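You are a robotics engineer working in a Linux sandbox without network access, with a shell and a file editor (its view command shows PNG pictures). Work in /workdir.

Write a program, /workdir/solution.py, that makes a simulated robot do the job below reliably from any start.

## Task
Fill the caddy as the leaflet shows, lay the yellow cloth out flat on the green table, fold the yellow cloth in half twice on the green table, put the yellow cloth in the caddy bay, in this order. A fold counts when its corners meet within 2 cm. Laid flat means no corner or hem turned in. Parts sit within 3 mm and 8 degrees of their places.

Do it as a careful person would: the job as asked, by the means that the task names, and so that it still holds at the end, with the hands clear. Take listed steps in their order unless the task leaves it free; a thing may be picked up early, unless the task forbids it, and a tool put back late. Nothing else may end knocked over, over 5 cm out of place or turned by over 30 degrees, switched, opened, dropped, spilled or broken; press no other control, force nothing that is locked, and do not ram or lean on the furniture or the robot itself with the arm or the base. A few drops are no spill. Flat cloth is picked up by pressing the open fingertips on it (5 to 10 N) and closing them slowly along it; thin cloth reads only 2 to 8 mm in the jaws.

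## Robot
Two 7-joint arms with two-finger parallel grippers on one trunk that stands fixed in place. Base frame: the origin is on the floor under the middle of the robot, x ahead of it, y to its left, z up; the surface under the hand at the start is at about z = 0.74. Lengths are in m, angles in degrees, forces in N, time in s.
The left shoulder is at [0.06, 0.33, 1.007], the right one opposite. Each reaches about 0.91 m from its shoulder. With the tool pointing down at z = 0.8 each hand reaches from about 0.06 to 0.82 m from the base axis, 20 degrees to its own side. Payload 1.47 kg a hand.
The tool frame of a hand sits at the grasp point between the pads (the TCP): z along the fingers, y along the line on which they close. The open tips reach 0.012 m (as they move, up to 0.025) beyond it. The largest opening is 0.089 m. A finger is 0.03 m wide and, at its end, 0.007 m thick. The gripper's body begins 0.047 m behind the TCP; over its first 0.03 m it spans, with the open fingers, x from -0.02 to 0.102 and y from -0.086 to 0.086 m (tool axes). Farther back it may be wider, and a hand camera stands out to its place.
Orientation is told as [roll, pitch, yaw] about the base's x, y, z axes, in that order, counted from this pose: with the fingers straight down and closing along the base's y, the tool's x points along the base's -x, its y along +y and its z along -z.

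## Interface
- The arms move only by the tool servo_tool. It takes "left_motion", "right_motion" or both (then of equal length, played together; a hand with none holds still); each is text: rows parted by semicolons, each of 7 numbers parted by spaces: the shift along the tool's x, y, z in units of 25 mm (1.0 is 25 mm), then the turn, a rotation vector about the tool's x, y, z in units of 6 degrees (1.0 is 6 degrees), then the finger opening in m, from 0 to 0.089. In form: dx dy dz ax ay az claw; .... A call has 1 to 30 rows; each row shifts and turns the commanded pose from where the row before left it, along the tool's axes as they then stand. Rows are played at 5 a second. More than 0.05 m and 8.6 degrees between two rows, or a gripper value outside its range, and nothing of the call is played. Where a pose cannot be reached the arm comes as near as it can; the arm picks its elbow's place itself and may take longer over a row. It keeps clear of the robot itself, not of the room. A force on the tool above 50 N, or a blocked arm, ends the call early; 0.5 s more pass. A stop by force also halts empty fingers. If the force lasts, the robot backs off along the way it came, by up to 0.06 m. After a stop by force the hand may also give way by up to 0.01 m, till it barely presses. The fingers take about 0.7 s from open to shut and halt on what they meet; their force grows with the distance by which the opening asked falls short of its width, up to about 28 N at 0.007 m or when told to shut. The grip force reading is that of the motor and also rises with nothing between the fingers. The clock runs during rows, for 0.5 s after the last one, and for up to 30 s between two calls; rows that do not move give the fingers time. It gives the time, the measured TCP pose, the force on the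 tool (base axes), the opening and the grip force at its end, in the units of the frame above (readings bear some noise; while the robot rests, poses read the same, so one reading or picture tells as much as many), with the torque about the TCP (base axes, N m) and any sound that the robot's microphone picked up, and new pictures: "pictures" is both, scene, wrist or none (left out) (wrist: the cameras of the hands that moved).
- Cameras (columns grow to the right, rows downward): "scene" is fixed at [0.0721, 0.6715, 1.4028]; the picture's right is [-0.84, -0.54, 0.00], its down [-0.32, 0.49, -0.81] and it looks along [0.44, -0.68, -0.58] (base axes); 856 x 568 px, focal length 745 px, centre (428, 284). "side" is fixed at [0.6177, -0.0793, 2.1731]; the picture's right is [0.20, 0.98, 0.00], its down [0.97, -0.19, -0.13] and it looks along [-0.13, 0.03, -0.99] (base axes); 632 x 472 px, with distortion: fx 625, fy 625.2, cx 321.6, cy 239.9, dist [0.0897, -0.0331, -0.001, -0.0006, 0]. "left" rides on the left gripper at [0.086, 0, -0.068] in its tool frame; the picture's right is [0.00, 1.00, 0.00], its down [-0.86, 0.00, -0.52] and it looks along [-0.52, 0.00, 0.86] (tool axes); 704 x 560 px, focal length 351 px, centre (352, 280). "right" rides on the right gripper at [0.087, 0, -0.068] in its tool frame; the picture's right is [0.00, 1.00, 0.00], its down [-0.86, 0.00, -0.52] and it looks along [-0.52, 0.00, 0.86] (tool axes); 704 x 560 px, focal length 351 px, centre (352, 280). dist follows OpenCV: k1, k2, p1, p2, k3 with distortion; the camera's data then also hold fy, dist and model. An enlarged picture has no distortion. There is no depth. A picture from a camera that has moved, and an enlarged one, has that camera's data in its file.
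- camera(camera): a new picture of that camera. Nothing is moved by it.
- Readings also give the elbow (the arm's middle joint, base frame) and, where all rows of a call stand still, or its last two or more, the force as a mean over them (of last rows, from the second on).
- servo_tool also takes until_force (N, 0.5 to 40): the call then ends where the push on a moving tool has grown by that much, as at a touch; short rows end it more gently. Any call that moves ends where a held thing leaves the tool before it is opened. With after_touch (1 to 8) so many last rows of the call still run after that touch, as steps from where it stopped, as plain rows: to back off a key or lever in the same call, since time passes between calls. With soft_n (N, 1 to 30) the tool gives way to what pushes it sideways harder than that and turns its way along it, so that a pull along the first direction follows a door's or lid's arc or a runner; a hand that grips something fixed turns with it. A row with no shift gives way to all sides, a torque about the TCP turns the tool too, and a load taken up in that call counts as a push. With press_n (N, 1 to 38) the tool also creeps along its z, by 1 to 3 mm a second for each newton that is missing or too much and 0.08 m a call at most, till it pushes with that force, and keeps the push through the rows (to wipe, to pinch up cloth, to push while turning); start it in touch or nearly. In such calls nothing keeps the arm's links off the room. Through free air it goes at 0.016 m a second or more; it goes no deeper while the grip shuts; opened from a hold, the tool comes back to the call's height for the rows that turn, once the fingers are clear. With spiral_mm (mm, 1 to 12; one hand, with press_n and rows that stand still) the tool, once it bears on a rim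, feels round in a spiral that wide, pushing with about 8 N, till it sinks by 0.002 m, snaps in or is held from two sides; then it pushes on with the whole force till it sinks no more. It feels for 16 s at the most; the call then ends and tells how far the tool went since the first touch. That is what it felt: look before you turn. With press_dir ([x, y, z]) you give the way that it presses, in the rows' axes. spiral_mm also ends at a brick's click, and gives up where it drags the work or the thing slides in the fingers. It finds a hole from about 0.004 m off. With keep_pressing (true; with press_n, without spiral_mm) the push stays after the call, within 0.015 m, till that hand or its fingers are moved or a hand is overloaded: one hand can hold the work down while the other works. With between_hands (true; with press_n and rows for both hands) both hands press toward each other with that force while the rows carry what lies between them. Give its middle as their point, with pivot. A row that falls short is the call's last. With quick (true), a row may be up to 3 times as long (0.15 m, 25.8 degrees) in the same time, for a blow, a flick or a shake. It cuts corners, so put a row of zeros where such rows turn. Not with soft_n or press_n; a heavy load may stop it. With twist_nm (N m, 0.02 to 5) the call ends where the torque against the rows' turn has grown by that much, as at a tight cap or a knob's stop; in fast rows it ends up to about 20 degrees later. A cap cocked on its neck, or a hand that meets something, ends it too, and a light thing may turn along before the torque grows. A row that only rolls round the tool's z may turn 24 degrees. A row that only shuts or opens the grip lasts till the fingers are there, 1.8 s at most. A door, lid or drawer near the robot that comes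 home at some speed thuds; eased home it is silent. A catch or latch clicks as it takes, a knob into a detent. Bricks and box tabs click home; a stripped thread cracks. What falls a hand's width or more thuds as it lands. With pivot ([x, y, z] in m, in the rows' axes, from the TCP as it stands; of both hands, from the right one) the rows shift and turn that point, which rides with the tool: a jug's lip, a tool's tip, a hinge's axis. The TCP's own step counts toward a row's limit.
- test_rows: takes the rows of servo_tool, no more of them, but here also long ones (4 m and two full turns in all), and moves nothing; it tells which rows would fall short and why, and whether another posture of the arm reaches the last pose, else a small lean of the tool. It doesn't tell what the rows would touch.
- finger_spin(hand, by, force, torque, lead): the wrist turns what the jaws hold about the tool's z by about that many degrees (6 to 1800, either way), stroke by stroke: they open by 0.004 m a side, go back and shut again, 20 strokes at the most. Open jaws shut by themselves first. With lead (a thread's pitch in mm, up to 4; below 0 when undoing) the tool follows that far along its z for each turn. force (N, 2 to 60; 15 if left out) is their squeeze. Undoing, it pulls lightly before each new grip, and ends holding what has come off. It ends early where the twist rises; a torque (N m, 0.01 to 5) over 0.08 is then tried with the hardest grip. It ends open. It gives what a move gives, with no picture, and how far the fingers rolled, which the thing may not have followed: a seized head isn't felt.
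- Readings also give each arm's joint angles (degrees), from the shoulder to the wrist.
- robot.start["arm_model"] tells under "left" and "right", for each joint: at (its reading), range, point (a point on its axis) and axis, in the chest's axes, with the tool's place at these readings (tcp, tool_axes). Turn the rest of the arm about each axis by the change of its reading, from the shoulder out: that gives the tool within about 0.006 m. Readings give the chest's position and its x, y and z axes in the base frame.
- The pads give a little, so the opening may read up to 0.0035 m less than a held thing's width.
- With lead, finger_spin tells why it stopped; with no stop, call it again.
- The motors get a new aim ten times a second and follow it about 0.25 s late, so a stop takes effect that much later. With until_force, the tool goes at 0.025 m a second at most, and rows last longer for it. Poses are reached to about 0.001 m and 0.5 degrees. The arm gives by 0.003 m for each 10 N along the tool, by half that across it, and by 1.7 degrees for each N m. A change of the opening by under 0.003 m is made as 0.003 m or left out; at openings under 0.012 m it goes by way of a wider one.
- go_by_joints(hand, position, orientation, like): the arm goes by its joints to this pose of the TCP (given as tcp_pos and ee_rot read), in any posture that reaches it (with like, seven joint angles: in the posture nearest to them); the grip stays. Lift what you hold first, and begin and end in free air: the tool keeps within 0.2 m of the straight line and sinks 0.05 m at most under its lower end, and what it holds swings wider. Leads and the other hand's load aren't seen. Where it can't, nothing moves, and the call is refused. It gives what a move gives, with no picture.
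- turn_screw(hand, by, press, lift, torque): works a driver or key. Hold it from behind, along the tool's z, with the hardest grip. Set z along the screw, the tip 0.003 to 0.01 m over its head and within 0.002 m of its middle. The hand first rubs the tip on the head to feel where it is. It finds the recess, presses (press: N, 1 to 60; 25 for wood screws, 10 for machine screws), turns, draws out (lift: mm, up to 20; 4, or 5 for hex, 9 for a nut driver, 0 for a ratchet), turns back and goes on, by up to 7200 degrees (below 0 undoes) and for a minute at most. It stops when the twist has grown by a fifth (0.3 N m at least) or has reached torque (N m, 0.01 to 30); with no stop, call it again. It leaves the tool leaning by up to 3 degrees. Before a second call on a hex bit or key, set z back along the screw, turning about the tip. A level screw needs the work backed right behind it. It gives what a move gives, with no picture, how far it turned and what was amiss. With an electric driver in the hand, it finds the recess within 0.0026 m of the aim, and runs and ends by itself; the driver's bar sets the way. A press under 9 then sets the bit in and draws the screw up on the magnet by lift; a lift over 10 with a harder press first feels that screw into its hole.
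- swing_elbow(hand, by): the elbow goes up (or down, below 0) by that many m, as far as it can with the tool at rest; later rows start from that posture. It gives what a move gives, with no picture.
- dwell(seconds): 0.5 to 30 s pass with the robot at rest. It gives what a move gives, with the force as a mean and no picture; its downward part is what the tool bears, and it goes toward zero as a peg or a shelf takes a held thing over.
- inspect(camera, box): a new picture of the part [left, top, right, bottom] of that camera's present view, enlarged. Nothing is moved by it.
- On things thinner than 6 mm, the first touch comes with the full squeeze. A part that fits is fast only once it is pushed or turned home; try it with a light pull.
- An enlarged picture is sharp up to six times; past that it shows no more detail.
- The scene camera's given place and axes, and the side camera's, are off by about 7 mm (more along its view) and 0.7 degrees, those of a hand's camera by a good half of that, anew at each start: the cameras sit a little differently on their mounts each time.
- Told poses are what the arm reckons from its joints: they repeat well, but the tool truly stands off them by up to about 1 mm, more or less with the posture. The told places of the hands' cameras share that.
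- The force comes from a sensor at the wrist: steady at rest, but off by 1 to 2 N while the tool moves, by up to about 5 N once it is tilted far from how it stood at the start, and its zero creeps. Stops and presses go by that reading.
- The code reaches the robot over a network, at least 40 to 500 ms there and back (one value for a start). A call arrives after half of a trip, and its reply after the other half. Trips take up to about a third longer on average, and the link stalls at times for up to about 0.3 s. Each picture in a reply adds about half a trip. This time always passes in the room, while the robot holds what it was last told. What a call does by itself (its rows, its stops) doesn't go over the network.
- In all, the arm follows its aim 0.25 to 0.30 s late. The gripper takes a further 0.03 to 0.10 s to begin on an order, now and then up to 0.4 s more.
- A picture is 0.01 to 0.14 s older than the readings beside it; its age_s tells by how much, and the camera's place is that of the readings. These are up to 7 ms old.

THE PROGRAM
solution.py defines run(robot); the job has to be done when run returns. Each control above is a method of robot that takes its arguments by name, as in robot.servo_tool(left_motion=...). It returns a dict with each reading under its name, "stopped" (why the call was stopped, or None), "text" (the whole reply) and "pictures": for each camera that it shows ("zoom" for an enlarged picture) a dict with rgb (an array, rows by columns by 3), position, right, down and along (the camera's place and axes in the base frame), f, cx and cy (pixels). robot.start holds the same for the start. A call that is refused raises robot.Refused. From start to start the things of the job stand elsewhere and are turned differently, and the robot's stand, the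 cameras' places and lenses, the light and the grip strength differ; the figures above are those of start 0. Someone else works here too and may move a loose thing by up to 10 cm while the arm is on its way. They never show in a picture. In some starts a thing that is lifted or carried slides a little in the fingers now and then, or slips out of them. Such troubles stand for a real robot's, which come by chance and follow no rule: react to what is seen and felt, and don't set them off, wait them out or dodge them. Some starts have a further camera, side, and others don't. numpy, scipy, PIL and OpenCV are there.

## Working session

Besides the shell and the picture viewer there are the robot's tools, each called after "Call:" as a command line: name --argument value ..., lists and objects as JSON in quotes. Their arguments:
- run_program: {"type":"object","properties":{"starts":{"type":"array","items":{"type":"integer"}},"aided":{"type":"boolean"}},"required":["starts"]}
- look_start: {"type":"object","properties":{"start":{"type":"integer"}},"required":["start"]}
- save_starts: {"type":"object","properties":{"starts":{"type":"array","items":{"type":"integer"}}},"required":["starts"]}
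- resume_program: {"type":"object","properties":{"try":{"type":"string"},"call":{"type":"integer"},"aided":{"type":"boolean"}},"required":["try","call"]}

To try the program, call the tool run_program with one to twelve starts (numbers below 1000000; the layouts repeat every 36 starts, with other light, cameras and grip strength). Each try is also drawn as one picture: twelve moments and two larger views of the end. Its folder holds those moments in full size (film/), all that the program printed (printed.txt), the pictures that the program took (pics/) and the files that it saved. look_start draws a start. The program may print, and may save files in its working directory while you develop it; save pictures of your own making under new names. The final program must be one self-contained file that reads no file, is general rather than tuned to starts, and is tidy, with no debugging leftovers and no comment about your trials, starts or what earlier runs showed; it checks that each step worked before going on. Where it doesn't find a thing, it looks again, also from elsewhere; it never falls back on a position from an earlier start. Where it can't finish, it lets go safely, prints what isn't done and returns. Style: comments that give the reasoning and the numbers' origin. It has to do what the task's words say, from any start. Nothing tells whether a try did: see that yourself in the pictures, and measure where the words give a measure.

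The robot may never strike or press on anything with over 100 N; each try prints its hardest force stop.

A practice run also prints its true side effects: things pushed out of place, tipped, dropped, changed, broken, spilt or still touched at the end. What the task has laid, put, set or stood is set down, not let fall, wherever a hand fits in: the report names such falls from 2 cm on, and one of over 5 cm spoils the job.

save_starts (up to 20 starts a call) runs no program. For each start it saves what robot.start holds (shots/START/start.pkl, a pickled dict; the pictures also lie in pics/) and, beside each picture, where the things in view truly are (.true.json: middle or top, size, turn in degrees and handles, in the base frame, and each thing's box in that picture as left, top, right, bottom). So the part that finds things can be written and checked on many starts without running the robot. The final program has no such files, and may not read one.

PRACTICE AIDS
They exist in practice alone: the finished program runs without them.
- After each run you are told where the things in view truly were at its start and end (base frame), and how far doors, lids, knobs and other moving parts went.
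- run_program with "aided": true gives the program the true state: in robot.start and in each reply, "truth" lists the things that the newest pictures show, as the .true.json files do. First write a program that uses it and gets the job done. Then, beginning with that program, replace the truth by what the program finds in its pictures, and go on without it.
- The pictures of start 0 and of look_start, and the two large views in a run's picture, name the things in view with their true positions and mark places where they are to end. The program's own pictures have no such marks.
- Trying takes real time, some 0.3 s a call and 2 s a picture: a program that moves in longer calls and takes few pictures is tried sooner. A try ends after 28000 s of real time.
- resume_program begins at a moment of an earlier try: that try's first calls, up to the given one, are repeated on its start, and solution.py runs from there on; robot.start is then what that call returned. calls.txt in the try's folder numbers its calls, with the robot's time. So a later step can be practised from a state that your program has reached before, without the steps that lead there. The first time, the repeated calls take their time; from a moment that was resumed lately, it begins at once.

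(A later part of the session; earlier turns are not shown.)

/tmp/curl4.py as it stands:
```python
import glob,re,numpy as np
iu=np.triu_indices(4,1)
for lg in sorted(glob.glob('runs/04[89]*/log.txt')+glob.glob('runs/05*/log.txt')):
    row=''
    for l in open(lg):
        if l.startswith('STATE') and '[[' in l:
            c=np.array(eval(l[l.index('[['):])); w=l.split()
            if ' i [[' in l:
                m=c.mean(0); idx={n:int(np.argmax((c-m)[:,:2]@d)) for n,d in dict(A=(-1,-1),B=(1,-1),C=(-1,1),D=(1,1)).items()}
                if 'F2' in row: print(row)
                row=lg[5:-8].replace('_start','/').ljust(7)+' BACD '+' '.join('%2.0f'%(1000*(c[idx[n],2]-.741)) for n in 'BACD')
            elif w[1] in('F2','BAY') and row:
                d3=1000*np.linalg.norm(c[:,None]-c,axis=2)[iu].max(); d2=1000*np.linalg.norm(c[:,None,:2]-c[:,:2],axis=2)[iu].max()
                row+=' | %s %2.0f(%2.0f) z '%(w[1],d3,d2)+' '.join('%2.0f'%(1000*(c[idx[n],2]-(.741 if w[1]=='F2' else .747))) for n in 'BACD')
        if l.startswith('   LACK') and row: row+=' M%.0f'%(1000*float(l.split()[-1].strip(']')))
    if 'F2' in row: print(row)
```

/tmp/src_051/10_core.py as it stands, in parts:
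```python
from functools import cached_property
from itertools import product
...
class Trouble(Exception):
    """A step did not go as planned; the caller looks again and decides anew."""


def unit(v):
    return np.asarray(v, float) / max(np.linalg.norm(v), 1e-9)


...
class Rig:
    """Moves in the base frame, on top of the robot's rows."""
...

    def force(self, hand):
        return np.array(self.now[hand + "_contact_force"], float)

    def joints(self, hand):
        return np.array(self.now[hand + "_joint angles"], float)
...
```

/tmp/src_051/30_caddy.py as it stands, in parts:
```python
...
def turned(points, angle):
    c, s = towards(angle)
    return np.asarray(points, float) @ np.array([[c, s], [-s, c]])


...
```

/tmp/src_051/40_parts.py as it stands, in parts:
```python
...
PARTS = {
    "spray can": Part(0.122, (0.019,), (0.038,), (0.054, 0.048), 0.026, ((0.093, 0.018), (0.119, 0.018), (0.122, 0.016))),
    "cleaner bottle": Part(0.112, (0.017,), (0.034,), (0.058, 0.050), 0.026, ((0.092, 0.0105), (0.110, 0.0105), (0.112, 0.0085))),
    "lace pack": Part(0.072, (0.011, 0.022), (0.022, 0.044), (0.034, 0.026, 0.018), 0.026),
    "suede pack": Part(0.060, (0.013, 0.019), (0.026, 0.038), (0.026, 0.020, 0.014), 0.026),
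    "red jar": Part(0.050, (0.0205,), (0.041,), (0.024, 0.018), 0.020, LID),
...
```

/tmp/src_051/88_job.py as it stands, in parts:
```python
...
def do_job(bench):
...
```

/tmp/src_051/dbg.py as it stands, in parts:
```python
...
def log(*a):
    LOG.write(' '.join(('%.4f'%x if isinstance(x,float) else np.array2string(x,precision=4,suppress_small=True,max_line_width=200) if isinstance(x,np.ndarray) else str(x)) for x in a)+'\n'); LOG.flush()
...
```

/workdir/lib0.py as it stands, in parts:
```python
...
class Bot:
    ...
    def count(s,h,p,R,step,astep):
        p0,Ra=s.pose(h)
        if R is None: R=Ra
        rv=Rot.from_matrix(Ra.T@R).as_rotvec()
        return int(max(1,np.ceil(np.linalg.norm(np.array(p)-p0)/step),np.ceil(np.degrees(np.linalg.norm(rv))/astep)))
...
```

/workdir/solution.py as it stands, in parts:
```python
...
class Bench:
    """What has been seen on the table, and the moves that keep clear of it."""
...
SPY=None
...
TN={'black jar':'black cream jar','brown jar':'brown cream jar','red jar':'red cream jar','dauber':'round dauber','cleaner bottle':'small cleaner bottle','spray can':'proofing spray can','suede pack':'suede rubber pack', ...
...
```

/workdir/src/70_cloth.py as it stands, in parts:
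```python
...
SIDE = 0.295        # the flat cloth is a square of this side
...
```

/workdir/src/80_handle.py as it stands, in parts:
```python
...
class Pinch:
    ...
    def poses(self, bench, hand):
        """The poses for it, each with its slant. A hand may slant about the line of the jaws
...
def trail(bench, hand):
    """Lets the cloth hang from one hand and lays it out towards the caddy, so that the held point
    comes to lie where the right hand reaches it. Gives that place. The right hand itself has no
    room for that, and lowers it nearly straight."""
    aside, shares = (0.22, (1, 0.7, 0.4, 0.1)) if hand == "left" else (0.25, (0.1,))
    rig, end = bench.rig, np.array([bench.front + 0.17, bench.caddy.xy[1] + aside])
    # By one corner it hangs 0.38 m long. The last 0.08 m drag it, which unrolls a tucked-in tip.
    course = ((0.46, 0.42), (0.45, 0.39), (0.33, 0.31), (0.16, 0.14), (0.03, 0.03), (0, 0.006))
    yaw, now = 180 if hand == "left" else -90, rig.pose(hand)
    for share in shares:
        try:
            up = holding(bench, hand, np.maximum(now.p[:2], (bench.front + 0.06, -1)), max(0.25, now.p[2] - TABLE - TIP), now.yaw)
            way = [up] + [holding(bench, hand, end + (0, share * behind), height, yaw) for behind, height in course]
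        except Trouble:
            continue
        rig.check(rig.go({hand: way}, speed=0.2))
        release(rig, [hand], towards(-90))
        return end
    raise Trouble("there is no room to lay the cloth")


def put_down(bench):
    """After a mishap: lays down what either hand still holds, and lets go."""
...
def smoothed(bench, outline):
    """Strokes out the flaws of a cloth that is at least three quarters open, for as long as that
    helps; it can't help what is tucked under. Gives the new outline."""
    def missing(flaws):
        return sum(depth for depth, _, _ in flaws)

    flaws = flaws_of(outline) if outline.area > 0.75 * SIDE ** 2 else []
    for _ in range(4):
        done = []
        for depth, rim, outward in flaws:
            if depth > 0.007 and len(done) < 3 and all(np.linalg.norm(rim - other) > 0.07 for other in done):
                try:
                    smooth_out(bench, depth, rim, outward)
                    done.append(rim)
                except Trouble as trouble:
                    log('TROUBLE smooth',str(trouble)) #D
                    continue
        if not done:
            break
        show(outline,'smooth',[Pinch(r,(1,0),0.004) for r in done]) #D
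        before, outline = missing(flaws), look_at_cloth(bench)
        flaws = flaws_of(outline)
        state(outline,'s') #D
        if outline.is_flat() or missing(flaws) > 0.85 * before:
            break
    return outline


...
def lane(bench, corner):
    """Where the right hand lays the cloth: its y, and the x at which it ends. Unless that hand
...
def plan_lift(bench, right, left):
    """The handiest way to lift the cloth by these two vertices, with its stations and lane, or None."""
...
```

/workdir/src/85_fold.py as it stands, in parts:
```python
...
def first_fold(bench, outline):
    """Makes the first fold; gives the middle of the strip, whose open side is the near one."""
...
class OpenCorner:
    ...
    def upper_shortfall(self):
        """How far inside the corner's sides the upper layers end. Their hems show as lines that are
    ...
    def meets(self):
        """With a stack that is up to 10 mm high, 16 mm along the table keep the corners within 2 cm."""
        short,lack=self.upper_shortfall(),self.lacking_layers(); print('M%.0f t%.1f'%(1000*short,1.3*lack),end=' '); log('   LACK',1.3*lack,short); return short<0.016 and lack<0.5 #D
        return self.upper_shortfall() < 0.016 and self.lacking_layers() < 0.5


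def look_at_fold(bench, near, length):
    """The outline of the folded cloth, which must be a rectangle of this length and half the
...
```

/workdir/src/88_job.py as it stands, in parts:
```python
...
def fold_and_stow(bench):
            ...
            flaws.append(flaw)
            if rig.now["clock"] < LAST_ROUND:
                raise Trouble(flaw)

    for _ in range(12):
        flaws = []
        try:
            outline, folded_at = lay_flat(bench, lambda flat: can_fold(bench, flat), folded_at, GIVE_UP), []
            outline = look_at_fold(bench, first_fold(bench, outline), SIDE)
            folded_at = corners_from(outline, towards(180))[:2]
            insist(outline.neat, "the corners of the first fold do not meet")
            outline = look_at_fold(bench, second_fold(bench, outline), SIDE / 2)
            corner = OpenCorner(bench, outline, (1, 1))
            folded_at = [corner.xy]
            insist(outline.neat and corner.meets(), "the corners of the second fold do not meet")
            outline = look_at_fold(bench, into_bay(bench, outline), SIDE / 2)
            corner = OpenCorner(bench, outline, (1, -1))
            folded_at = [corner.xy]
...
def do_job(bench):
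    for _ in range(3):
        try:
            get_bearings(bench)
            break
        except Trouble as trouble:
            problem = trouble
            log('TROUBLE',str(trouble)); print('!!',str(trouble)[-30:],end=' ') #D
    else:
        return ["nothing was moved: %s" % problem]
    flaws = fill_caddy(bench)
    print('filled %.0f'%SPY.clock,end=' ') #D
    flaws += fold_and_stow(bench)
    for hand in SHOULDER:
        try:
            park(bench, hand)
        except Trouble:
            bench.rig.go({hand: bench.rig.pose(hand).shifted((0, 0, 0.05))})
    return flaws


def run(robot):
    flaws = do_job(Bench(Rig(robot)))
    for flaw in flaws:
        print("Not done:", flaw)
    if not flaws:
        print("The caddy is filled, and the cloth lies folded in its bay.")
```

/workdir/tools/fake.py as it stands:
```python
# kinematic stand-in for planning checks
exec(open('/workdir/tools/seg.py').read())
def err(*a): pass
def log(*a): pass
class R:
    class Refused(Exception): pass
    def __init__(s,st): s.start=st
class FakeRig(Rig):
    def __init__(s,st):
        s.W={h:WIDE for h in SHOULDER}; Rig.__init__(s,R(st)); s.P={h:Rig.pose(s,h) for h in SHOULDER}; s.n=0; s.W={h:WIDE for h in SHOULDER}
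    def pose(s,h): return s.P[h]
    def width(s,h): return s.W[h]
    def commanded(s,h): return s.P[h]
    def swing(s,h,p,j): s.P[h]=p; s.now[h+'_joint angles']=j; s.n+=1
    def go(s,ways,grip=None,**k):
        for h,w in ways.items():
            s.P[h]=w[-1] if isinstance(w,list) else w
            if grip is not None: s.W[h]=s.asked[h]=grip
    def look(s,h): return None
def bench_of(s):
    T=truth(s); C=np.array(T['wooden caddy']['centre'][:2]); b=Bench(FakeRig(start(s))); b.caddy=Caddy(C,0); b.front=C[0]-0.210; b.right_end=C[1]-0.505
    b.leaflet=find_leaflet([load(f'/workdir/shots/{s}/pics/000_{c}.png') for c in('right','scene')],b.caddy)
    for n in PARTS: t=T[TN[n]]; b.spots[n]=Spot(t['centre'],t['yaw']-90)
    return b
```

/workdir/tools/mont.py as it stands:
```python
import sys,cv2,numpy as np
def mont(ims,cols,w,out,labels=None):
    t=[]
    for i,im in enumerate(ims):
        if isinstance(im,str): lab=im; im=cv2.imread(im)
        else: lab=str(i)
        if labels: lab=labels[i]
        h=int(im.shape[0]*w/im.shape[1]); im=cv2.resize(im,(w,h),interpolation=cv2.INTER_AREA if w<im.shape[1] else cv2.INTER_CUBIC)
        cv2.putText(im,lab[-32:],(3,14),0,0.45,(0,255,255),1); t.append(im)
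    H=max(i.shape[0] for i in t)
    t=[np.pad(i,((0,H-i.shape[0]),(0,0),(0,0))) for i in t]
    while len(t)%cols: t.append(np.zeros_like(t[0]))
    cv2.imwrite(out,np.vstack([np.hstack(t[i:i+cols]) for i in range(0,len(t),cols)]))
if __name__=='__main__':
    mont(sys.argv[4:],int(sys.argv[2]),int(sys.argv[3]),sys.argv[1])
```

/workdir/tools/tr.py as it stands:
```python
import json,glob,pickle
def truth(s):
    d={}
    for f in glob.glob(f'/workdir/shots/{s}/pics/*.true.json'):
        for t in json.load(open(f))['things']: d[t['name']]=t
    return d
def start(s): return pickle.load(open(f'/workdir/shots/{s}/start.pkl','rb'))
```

```bash
cd /workdir && python3 - <<'E'
s=open('/tmp/curl4.py').read()
s=s.replace("if l.startswith('   LACK') and row:","if l.startswith('   LACK') and row and lg[5:8]>'049' and '[' not in l:")
s=s.replace("glob.glob('runs/04[89]*/log.txt')","glob.glob('runs/049*/log.txt')")
open('/tmp/curl4.py','w').write(s)
E
python3 /tmp/curl4.py; cat tools/seg.py
```

```text
049/1   BACD  0  6  1  0 | F2 12(12) z  6  3  3  2 | F2 11(11) z  5  3  3  2
049/14  BACD  6  0  8 10 | F2 20(20) z 10  1  3  0 | F2 21(21) z  8  0  2  0 | BAY 20(18) z 19 13 14  0 | BAY 18(18) z 13  7  9  0
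049/16  BACD  1 11  1 12 | F2 92(92) z  3  1  4  0
049/18  BACD  8  0  0  4 | F2 17(13) z 15  8  2  0 | F2 16(11) z 14  7  2  0 | BAY 21(17) z 13 10  3  0 | BAY 21(17) z 13  9  3  0
049/2   BACD  0  0  7 10 | F2 15(15) z 11  8  7  0 | F2 14(14) z  9  6  5  0 | BAY 20(17) z 10  8  6  0 | BAY 19(17) z  9  7  5  0
049/21  BACD  0  1  3  0 | F2 219(219) z -11  4  4  2
049/22  BACD 15  0  0  0 | F2 24(24) z 13  0  1  0 | F2 25(25) z 12  0  1  0
049/28  BACD  0  2  1 11 | F2 15(14) z  6  0  2  0 | F2 16(15) z  6  0  2  0 | BAY 22(22) z  6  4  3  0 | BAY 22(22) z  5  3  2  0
049/29  BACD 11  0  0  5 | F2 25(16) z 23 21  2  0 | F2 24(24) z 16 17  2  0 | BAY 30(24) z 18 19  2  1 | BAY 31(24) z 19 15  1  0
049/6   BACD  7  9  0 11 | F2 18(14) z 16  0  2  0 | F2 16(13) z 13  0  2  0 | BAY 17(10) z 17  4  2  0 | BAY 13( 9) z 13  3  2  0
050/14  BACD  0  0  0  3 | F2 18(18) z  6  2  2  0 M6 | BAY 14(14) z  6  5  3  0 M10 | BAY 14(14) z  6  4  3  0
050/16  BACD  4  0  4  0 | F2 19(18) z 10  5  1  1 M0
050/20  BACD  7  0  0  4 | F2 19(13) z 15 12  1  0 M0 | BAY 17( 4) z 17 14  2  0 M7 | BAY 15( 4) z 15 12  1  0
050/21  BACD  1  0  0  1 | F2 16(16) z  9  6  3  1 M7 | BAY 23(16) z 22 20 17  2 M8 | BAY 17(15) z 12 10  9  1
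050/22  BACD 13  1  0  3 | F2 20(20) z 14  1  1  0 M0 | BAY 16(15) z 15  7  3  0
050/25  BACD  0  1  6  2 | F2 18(18) z  6  0  2  0 M10 | BAY 17(16) z 12  8  7  3 M14
050/29  BACD 12  2  0 24 | F2 25(14) z 21  6  2  0 M0 | BAY 28(12) z 27 15 13  0
050/31  BACD  1  0  2  0 | F2 20(19) z 11  6  2  1 M9
050/32  BACD  0  0  0 16 | F2 18(17) z  7  6  1  0 M0 | BAY 28( 9) z 27 26 20  0
050/5   BACD  0  0  1 10 | F2 24(24) z  0  0  2  0 M0
051/37  BACD 14  2  6  4 | F2  8( 6) z  9  6  6  4 M0 | BAY 12(10) z 12  8  7  4 M7
051/39  BACD  5  0  2  8 | F2 15(13) z 15  6  5  0 M10 | BAY 21(15) z 15  8  5  0 M12
051/43  BACD  9  1  0  1 | F2 23(10) z 21  8  2  0 M0 | BAY 22( 8) z 21  9  2  0 M7
051/46  BACD  0  0  4  8 | F2 10( 5) z  9  8  6  0 M0 | BAY 21(10) z 19 17 17  0 M6
051/48  BACD  7  0  5 19 | F2 16( 4) z 16  4  2  0 M0 | BAY 26(12) z 23 15 15  0 M8
051/58  BACD 15  0  0  2 | F2 18(13) z 15  4  2  0 M0 | BAY 27(17) z 21 10  3  0 M14
051/60  BACD 10  0  0  8 | F2 23(22) z 18  8  2  0 M14
051/65  BACD  1  0  0 10 | F2 17(14) z 11 14  1  0 M14 | BAY 26(24) z 11 15  2  0 M22
051/69  BACD 10  0  0  0 | F2 20(10) z 19 10  2  0 M0 | BAY 17( 7) z 18 10  2  2 M0
051/71  BACD  0  1  0 10 | F2  9( 5) z  8  3  2  0 M0 | BAY 18(16) z 10  5  2  0 M6
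052/48  BACD  0  0  9  9 | F2  9( 8) z  6  4  1  0 M0 | BAY 13(11) z  7  8  7  0 M8 | BAY 13(11) z  7  7  7  0
import sys,json,glob,time; sys.path.insert(0,'/workdir/tools')
for f in sorted(glob.glob('/workdir/src/[1-8]*.py')): exec(open(f).read())
from mont import mont
from tr import *
np.set_printoptions(precision=4,suppress=True,linewidth=170)
def load(png,**k):
    p=json.load(open(png[:-4]+'.json')); p['rgb']=cv2.imread(png)[...,::-1].copy(); return View(p,**k)
TN={'black jar':'black cream jar','brown jar':'brown cream jar','red jar':'red cream jar','dauber':'round dauber','cleaner bottle':'small cleaner bottle','spray can':'proofing spray can','suede pack':'suede rubber pack','lace pack':'lace pack'}
import re
def shots_of(run):
    """[(call number, camera, png, following log lines)]"""
    L=open(f'{run}/log.txt').read().split('\n'); P=[p for p in sorted(glob.glob(f'{run}/pics/*.png'),key=lambda p:int(p.split('/')[-1].split('_')[0])) if '/000_' not in p]
    out=[]
    for i,l in enumerate(L):
        m=re.match(r'\s+#(\d+) \S+ (camera|inspec) camera=(\w+)',l)
        if m:
            j=i+1
            while j<len(L) and not L[j].startswith('  #'): j+=1
            out.append((int(m.group(1)),m.group(3),P[len(out)] if len(out)<len(P) else None,L[i+1:j]))
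    return out
```

```bash
cd /workdir && cat > /tmp/feas.py <<'E'
exec(open('/workdir/tools/fake.py').read())
class V:
    def __init__(s,c,i):
        s.xy=c[i]; a,b=unit(c[i-1]-c[i]),unit(c[(i+1)%4]-c[i]); s.inward=unit(a+b); s.legs=[(a,b),(b,a)]; s.clean=s.corner=1
for s in range(36):
    try: b=bench_of(s)
    except Exception as e: print(s,'x',e); continue
    b.stowed=set(PARTS); b.spots={}
    y,last=lane(b,1.0)
    out=[]
    for ang in (0,-8,8):
        m=np.array([last+0.025-SIDE/2,y-0.02+SIDE/2]); c=m+turned(SIDE/2*np.array([(-1,1),(-1,-1),(1,-1),(1,1)]),ang)
        C,A,B,D=[V(c,i) for i in range(4)]
        t=time.time()
        r=[plan_lift(b,*h) for h in ((B,A),(A,B),(B,D))]
        out.append(' '.join('-' if p is None else 'y%d/%d'%tuple(p[0].poses[h].yaw for h in('right','left')) for p in r))
    print(s,b.caddy.xy.round(2),'%.3f %.3f'%(y-b.caddy.xy[1],last-b.front),' | '.join(out),'%.1f'%(time.time()-t),flush=True)
E
timeout 560 python3 /tmp/feas.py
```

```text
0 [ 0.48 -0.06] 0.205 0.325 - y-180/180 y-90/270 | - - y-98/262 | - y-172/188 y-82/278 3.3
1 [0.43 0.09] 0.205 0.375 - y-90/180 - | - - - | - - - 7.1
2 [ 0.53 -0.01] 0.205 0.315 - - y0/270 | - y-98/172 - | - y-172/188 y8/278 3.7
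3 [0.53 0.04] 0.185 0.302 - y-180/90 - | - y-188/82 - | - y-82/188 y8/278 1.9
4 [ 0.48 -0.06] 0.205 0.325 - y-180/180 y-90/270 | - - y-98/262 | - y-172/188 y-82/278 3.3
5 [ 0.58 -0.06] 0.205 0.315 - - y0/270 | - y-188/82 - | - y-172/188 y8/278 1.7
6 [ 0.53 -0.06] 0.205 0.315 - y-180/180 y0/270 | - y-188/82 y-98/262 | - y-172/188 y8/278 2.9
7 [ 0.58 -0.06] 0.205 0.315 - - y0/270 | - y-188/82 - | - y-172/188 y8/278 1.8
8 [ 0.53 -0.11] 0.205 0.315 - y-180/180 y-90/270 | - y-188/82 y-98/262 | - y-172/188 y-82/278 2.4
9 [ 0.58 -0.06] 0.205 0.315 - - y0/270 | - y-188/82 - | - y-172/188 y8/278 1.6
10 [ 0.53 -0.11] 0.205 0.315 - y-180/180 y-90/270 | - y-188/82 y-98/262 | - y-172/188 y-82/278 2.6
11 [ 0.53 -0.01] 0.205 0.315 - - y0/270 | - y-98/172 - | - y-172/188 y8/278 3.6
12 [ 0.53 -0.11] 0.205 0.315 - y-180/180 y-90/270 | - y-188/82 y-98/262 | - y-172/188 y-82/278 2.2
13 [ 0.53 -0.01] 0.205 0.315 - - y0/270 | - y-98/172 - | - y-172/188 y8/278 3.8
14 [ 0.53 -0.01] 0.205 0.315 - - y0/270 | - y-98/172 - | - y-172/188 y8/278 3.8
15 [ 0.53 -0.01] 0.205 0.315 - - y0/270 | - y-98/172 - | - y-172/188 y8/278 3.9
16 [ 0.43 -0.01] 0.205 0.375 - - y-90/270 | - - y-98/262 | - y-172/188 y8/278 6.2
17 [ 0.48 -0.06] 0.205 0.325 - y-180/180 y-90/270 | - - y-98/262 | - y-172/188 y-82/278 3.4
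18 [ 0.58 -0.11] 0.205 0.315 - y-180/180 y0/270 | - y-188/82 - | - y-172/188 y8/278 2.2
19 [ 0.53 -0.06] 0.205 0.315 - y-180/180 y0/270 | - y-188/82 y-98/262 | - y-172/188 y8/278 2.8
20 [ 0.53 -0.16] 0.205 0.315 - y-180/180 y-90/270 | - y-188/82 y-98/262 | - y-172/188 y-82/278 1.9
21 [ 0.48 -0.16] 0.205 0.325 - y-180/180 y-90/270 | - y-188/172 y-98/262 | - y-172/188 y-82/278 2.6
22 [ 0.63 -0.31] 0.205 0.315 - y0/180 y0/270 | - - y-98/172 | - - y8/278 0.8
23 [0.53 0.04] 0.185 0.302 - y-180/90 - | - y-188/82 - | - y-82/188 y8/278 1.9
24 [0.53 0.04] 0.185 0.302 - y-180/90 - | - y-188/82 - | - y-82/188 y8/278 1.9
25 [ 0.58 -0.16] 0.205 0.302 - y-180/180 y-90/270 | - y-188/172 y-98/262 | - y-172/188 y8/278 1.9
26 [ 0.53 -0.01] 0.205 0.315 - - y0/270 | - y-98/172 - | - y-172/188 y8/278 4.0
27 [ 0.48 -0.06] 0.205 0.325 - y-180/180 y-90/270 | - - y-98/262 | - y-172/188 y-82/278 3.3
28 [ 0.48 -0.01] 0.205 0.325 - - y-90/270 | - - y-8/262 | - y-172/188 y8/278 3.9
29 [ 0.53 -0.21] 0.205 0.315 - y-180/180 y-90/270 | - y-188/262 y-98/262 | - y-172/188 y-82/278 1.0
30 [ 0.48 -0.06] 0.205 0.325 - y-180/180 y-90/270 | - - y-98/262 | - y-172/188 y-82/278 2.2
31 [ 0.63 -0.06] 0.185 0.276 - y-180/90 - | - y-188/82 - | - y-172/188 y8/278 3.1
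32 [ 0.63 -0.01] 0.185 0.276 - y-180/90 - | - - - | - y-172/188 - 1.4
33 [ 0.53 -0.01] 0.205 0.315 - - y0/270 | - y-98/172 - | - y-172/188 y8/278 3.7
34 [ 0.58 -0.01] 0.205 0.276 y-180/180 - y0/270 | y-188/172 - y-98/82 | y8/8 y-172/188 y8/278 1.4
35 [ 0.43 -0.01] 0.205 0.375 - - y-90/270 | - - y-98/262 | - y-172/188 y8/278 6.1
```

```bash
cd /workdir && cp -r src /tmp/src_052 && python3 - <<'E'
import re
def sub(f,a,b,n=1):
    s=open(f).read(); assert s.count(a)>=1,(f,a); open(f,'w').write(s.replace(a,b) if n==0 else s.replace(a,b,n))
sub('src/10_core.py','from functools import cached_property','''"""Fills a shoe-care caddy as its leaflet shows, lays the yellow cloth out flat, folds it in
half twice and puts it in the caddy's bay.

1. Both hand cameras are set right on the caddy's holes, and the table is looked over.
2. The right hand takes each part, in the leaflet's order, and lowers it into its hole by feel.
3. The cloth is hung between the hands and drawn over the table's edge till it lies as a square.
4. It is lifted along its middle line for the first fold, and turned over by one end for the second.
5. It is taken by its open corner and drawn into the bay.

Each step is checked by sight or by touch and is made anew if it has failed.
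Lengths are in m, angles in degrees and forces in N; places are in the base frame.
"""

from functools import cached_property''')
sub('src/10_core.py','''    """A step did not go as planned; the caller looks again and decides anew."""
''','''    """A step did not go as planned; the caller looks again and decides anew."""


# The last three are how a fit fails on a picture that shows too little.
MISHAPS = (Trouble, ValueError, IndexError, cv2.error)
''')
sub('src/10_core.py','''    def force(self, hand):
        return np.array(self.now[hand + "_contact_force"], float)

''','''    def force(self, hand): return np.array(self.now[hand + "_contact_force"], float) #D
    def tell(self, news):
        print("%4.0f s: %s" % (self.now["clock"], news))

''')
sub('src/60_fill.py','''        except Trouble as trouble:
            problem = str(trouble)
            log('TROUBLE',name,str(trouble),SPY.truth.get(TN[name])); print('!',name,trouble,end=' ') #D
''','''        except MISHAPS as trouble:
            problem = str(trouble)
            rig.tell("%s: %s" % (name, problem))
            log('TROUBLE',name,str(trouble),SPY.truth.get(TN[name])) #D
''')
sub('src/80_handle.py','''        except Trouble as trouble:
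            log('TROUBLE',str(trouble)); print('!',str(trouble)[:24],end=' ') #D
            put_down(bench)''','''        except MISHAPS as trouble:
            log('TROUBLE',str(trouble)) #D
            bench.rig.tell(trouble)
            put_down(bench)''')
sub('src/80_handle.py','''                except Trouble as trouble:
                    log('TROUBLE smooth',str(trouble)) #D
''','''                except Trouble:
                    log('TROUBLE smooth') #D
''')
sub('src/80_handle.py','''        except Trouble as trouble:
            log('TROUBLE iron',str(trouble)) #D
''','''        except Trouble:
            log('TROUBLE iron') #D
''')
sub('src/88_job.py','''        except Trouble as trouble:
            log('TROUBLE',str(trouble)); print('!!',str(trouble)[-30:],end=' ') #D
            put_down(bench)''','''        except MISHAPS as trouble:
            log('TROUBLE',str(trouble)) #D
            rig.tell(trouble)
            put_down(bench)''')
sub('src/88_job.py','''        except Trouble as trouble:
            problem = trouble
            log('TROUBLE',str(trouble)); print('!!',str(trouble)[-30:],end=' ') #D
''','''        except MISHAPS as trouble:
            problem = trouble
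            bench.rig.tell(trouble)
''')
sub('src/88_job.py','''    print('filled %.0f'%SPY.clock,end=' ') #D
''','''    bench.rig.tell("%d of %d parts are in the caddy" % (len(bench.stowed), len(PARTS)))
''')
sub('src/88_job.py','''            outline = look_at_fold(bench, first_fold(bench, outline), SIDE)
''','''            rig.tell("the cloth lies flat")
            outline = look_at_fold(bench, first_fold(bench, outline), SIDE)
''')
sub('src/88_job.py','''        print("The caddy is filled, and the cloth lies folded in its bay.")''','''        bench.rig.tell("the caddy is filled, and the cloth lies folded in its bay")''')
sub('src/88_job.py','''    flaws = do_job(Bench(Rig(robot)))
''','''    bench = Bench(Rig(robot))
    flaws = do_job(bench)
''')
sub('src/85_fold.py','''"""With a stack that is up to 10 mm high, 16 mm along the table keep the corners within 2 cm."""''','''"""With a top corner that stands up to 15 mm high, 13 mm along the table keep the corners within 2 cm."""''')
sub('src/85_fold.py','short<0.016','short<0.013'); sub('src/85_fold.py','self.upper_shortfall() < 0.016','self.upper_shortfall() < 0.013')
E
tools/final.sh solution.py; wc -l solution.py; grep -n "SPY\|log(\|ZOOM\|show(\|watch(" solution.py | head; cat tools/names.py; python3 -m pyflakes solution.py 2>&1 | head; awk 'length>135' solution.py | wc -l
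```

```text
undefined []
unused ['run']
unused methods []
unused attrs []
2266 solution.py
646:        change = np.linalg.norm(gaussian_filter1d(np.log(np.array(tones) + 30), 2, axis=2, order=1), axis=0) * 4
# crude undefined-name check
import ast,sys,builtins
src=open(sys.argv[1] if len(sys.argv)>1 else '/workdir/solution.py').read(); t=ast.parse(src)
import symtable
top=symtable.symtable(src,'s','exec'); G={s.get_name() for s in top.get_symbols() if s.is_assigned() or s.is_imported() or s.is_namespace()}
used=set()
def walk(tb):
    for s in tb.get_symbols():
        if s.is_global() and s.is_assigned(): G.add(s.get_name())
        if (s.is_global() or tb is top) and s.is_referenced(): used.add(s.get_name())
    for c in tb.get_children(): walk(c)
walk(top)
print('undefined',sorted(n for n in used if n not in G and not hasattr(builtins,n)))
if len(sys.argv)>2:
    print('unused',sorted(n for n in G if n not in used))
    attrs={n.attr for n in ast.walk(t) if isinstance(n,ast.Attribute) and isinstance(n.ctx,ast.Load)}
    print('unused methods',[f.name for c in ast.walk(t) if isinstance(c,ast.ClassDef) for f in c.body if isinstance(f,ast.FunctionDef) and f.name not in attrs and not f.name.startswith('__')])
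    print('unused attrs',sorted({n.attr for n in ast.walk(t) if isinstance(n,ast.Attribute) and isinstance(n.ctx,ast.Store)}-attrs))
python3.13: No module named pyflakes
15
```

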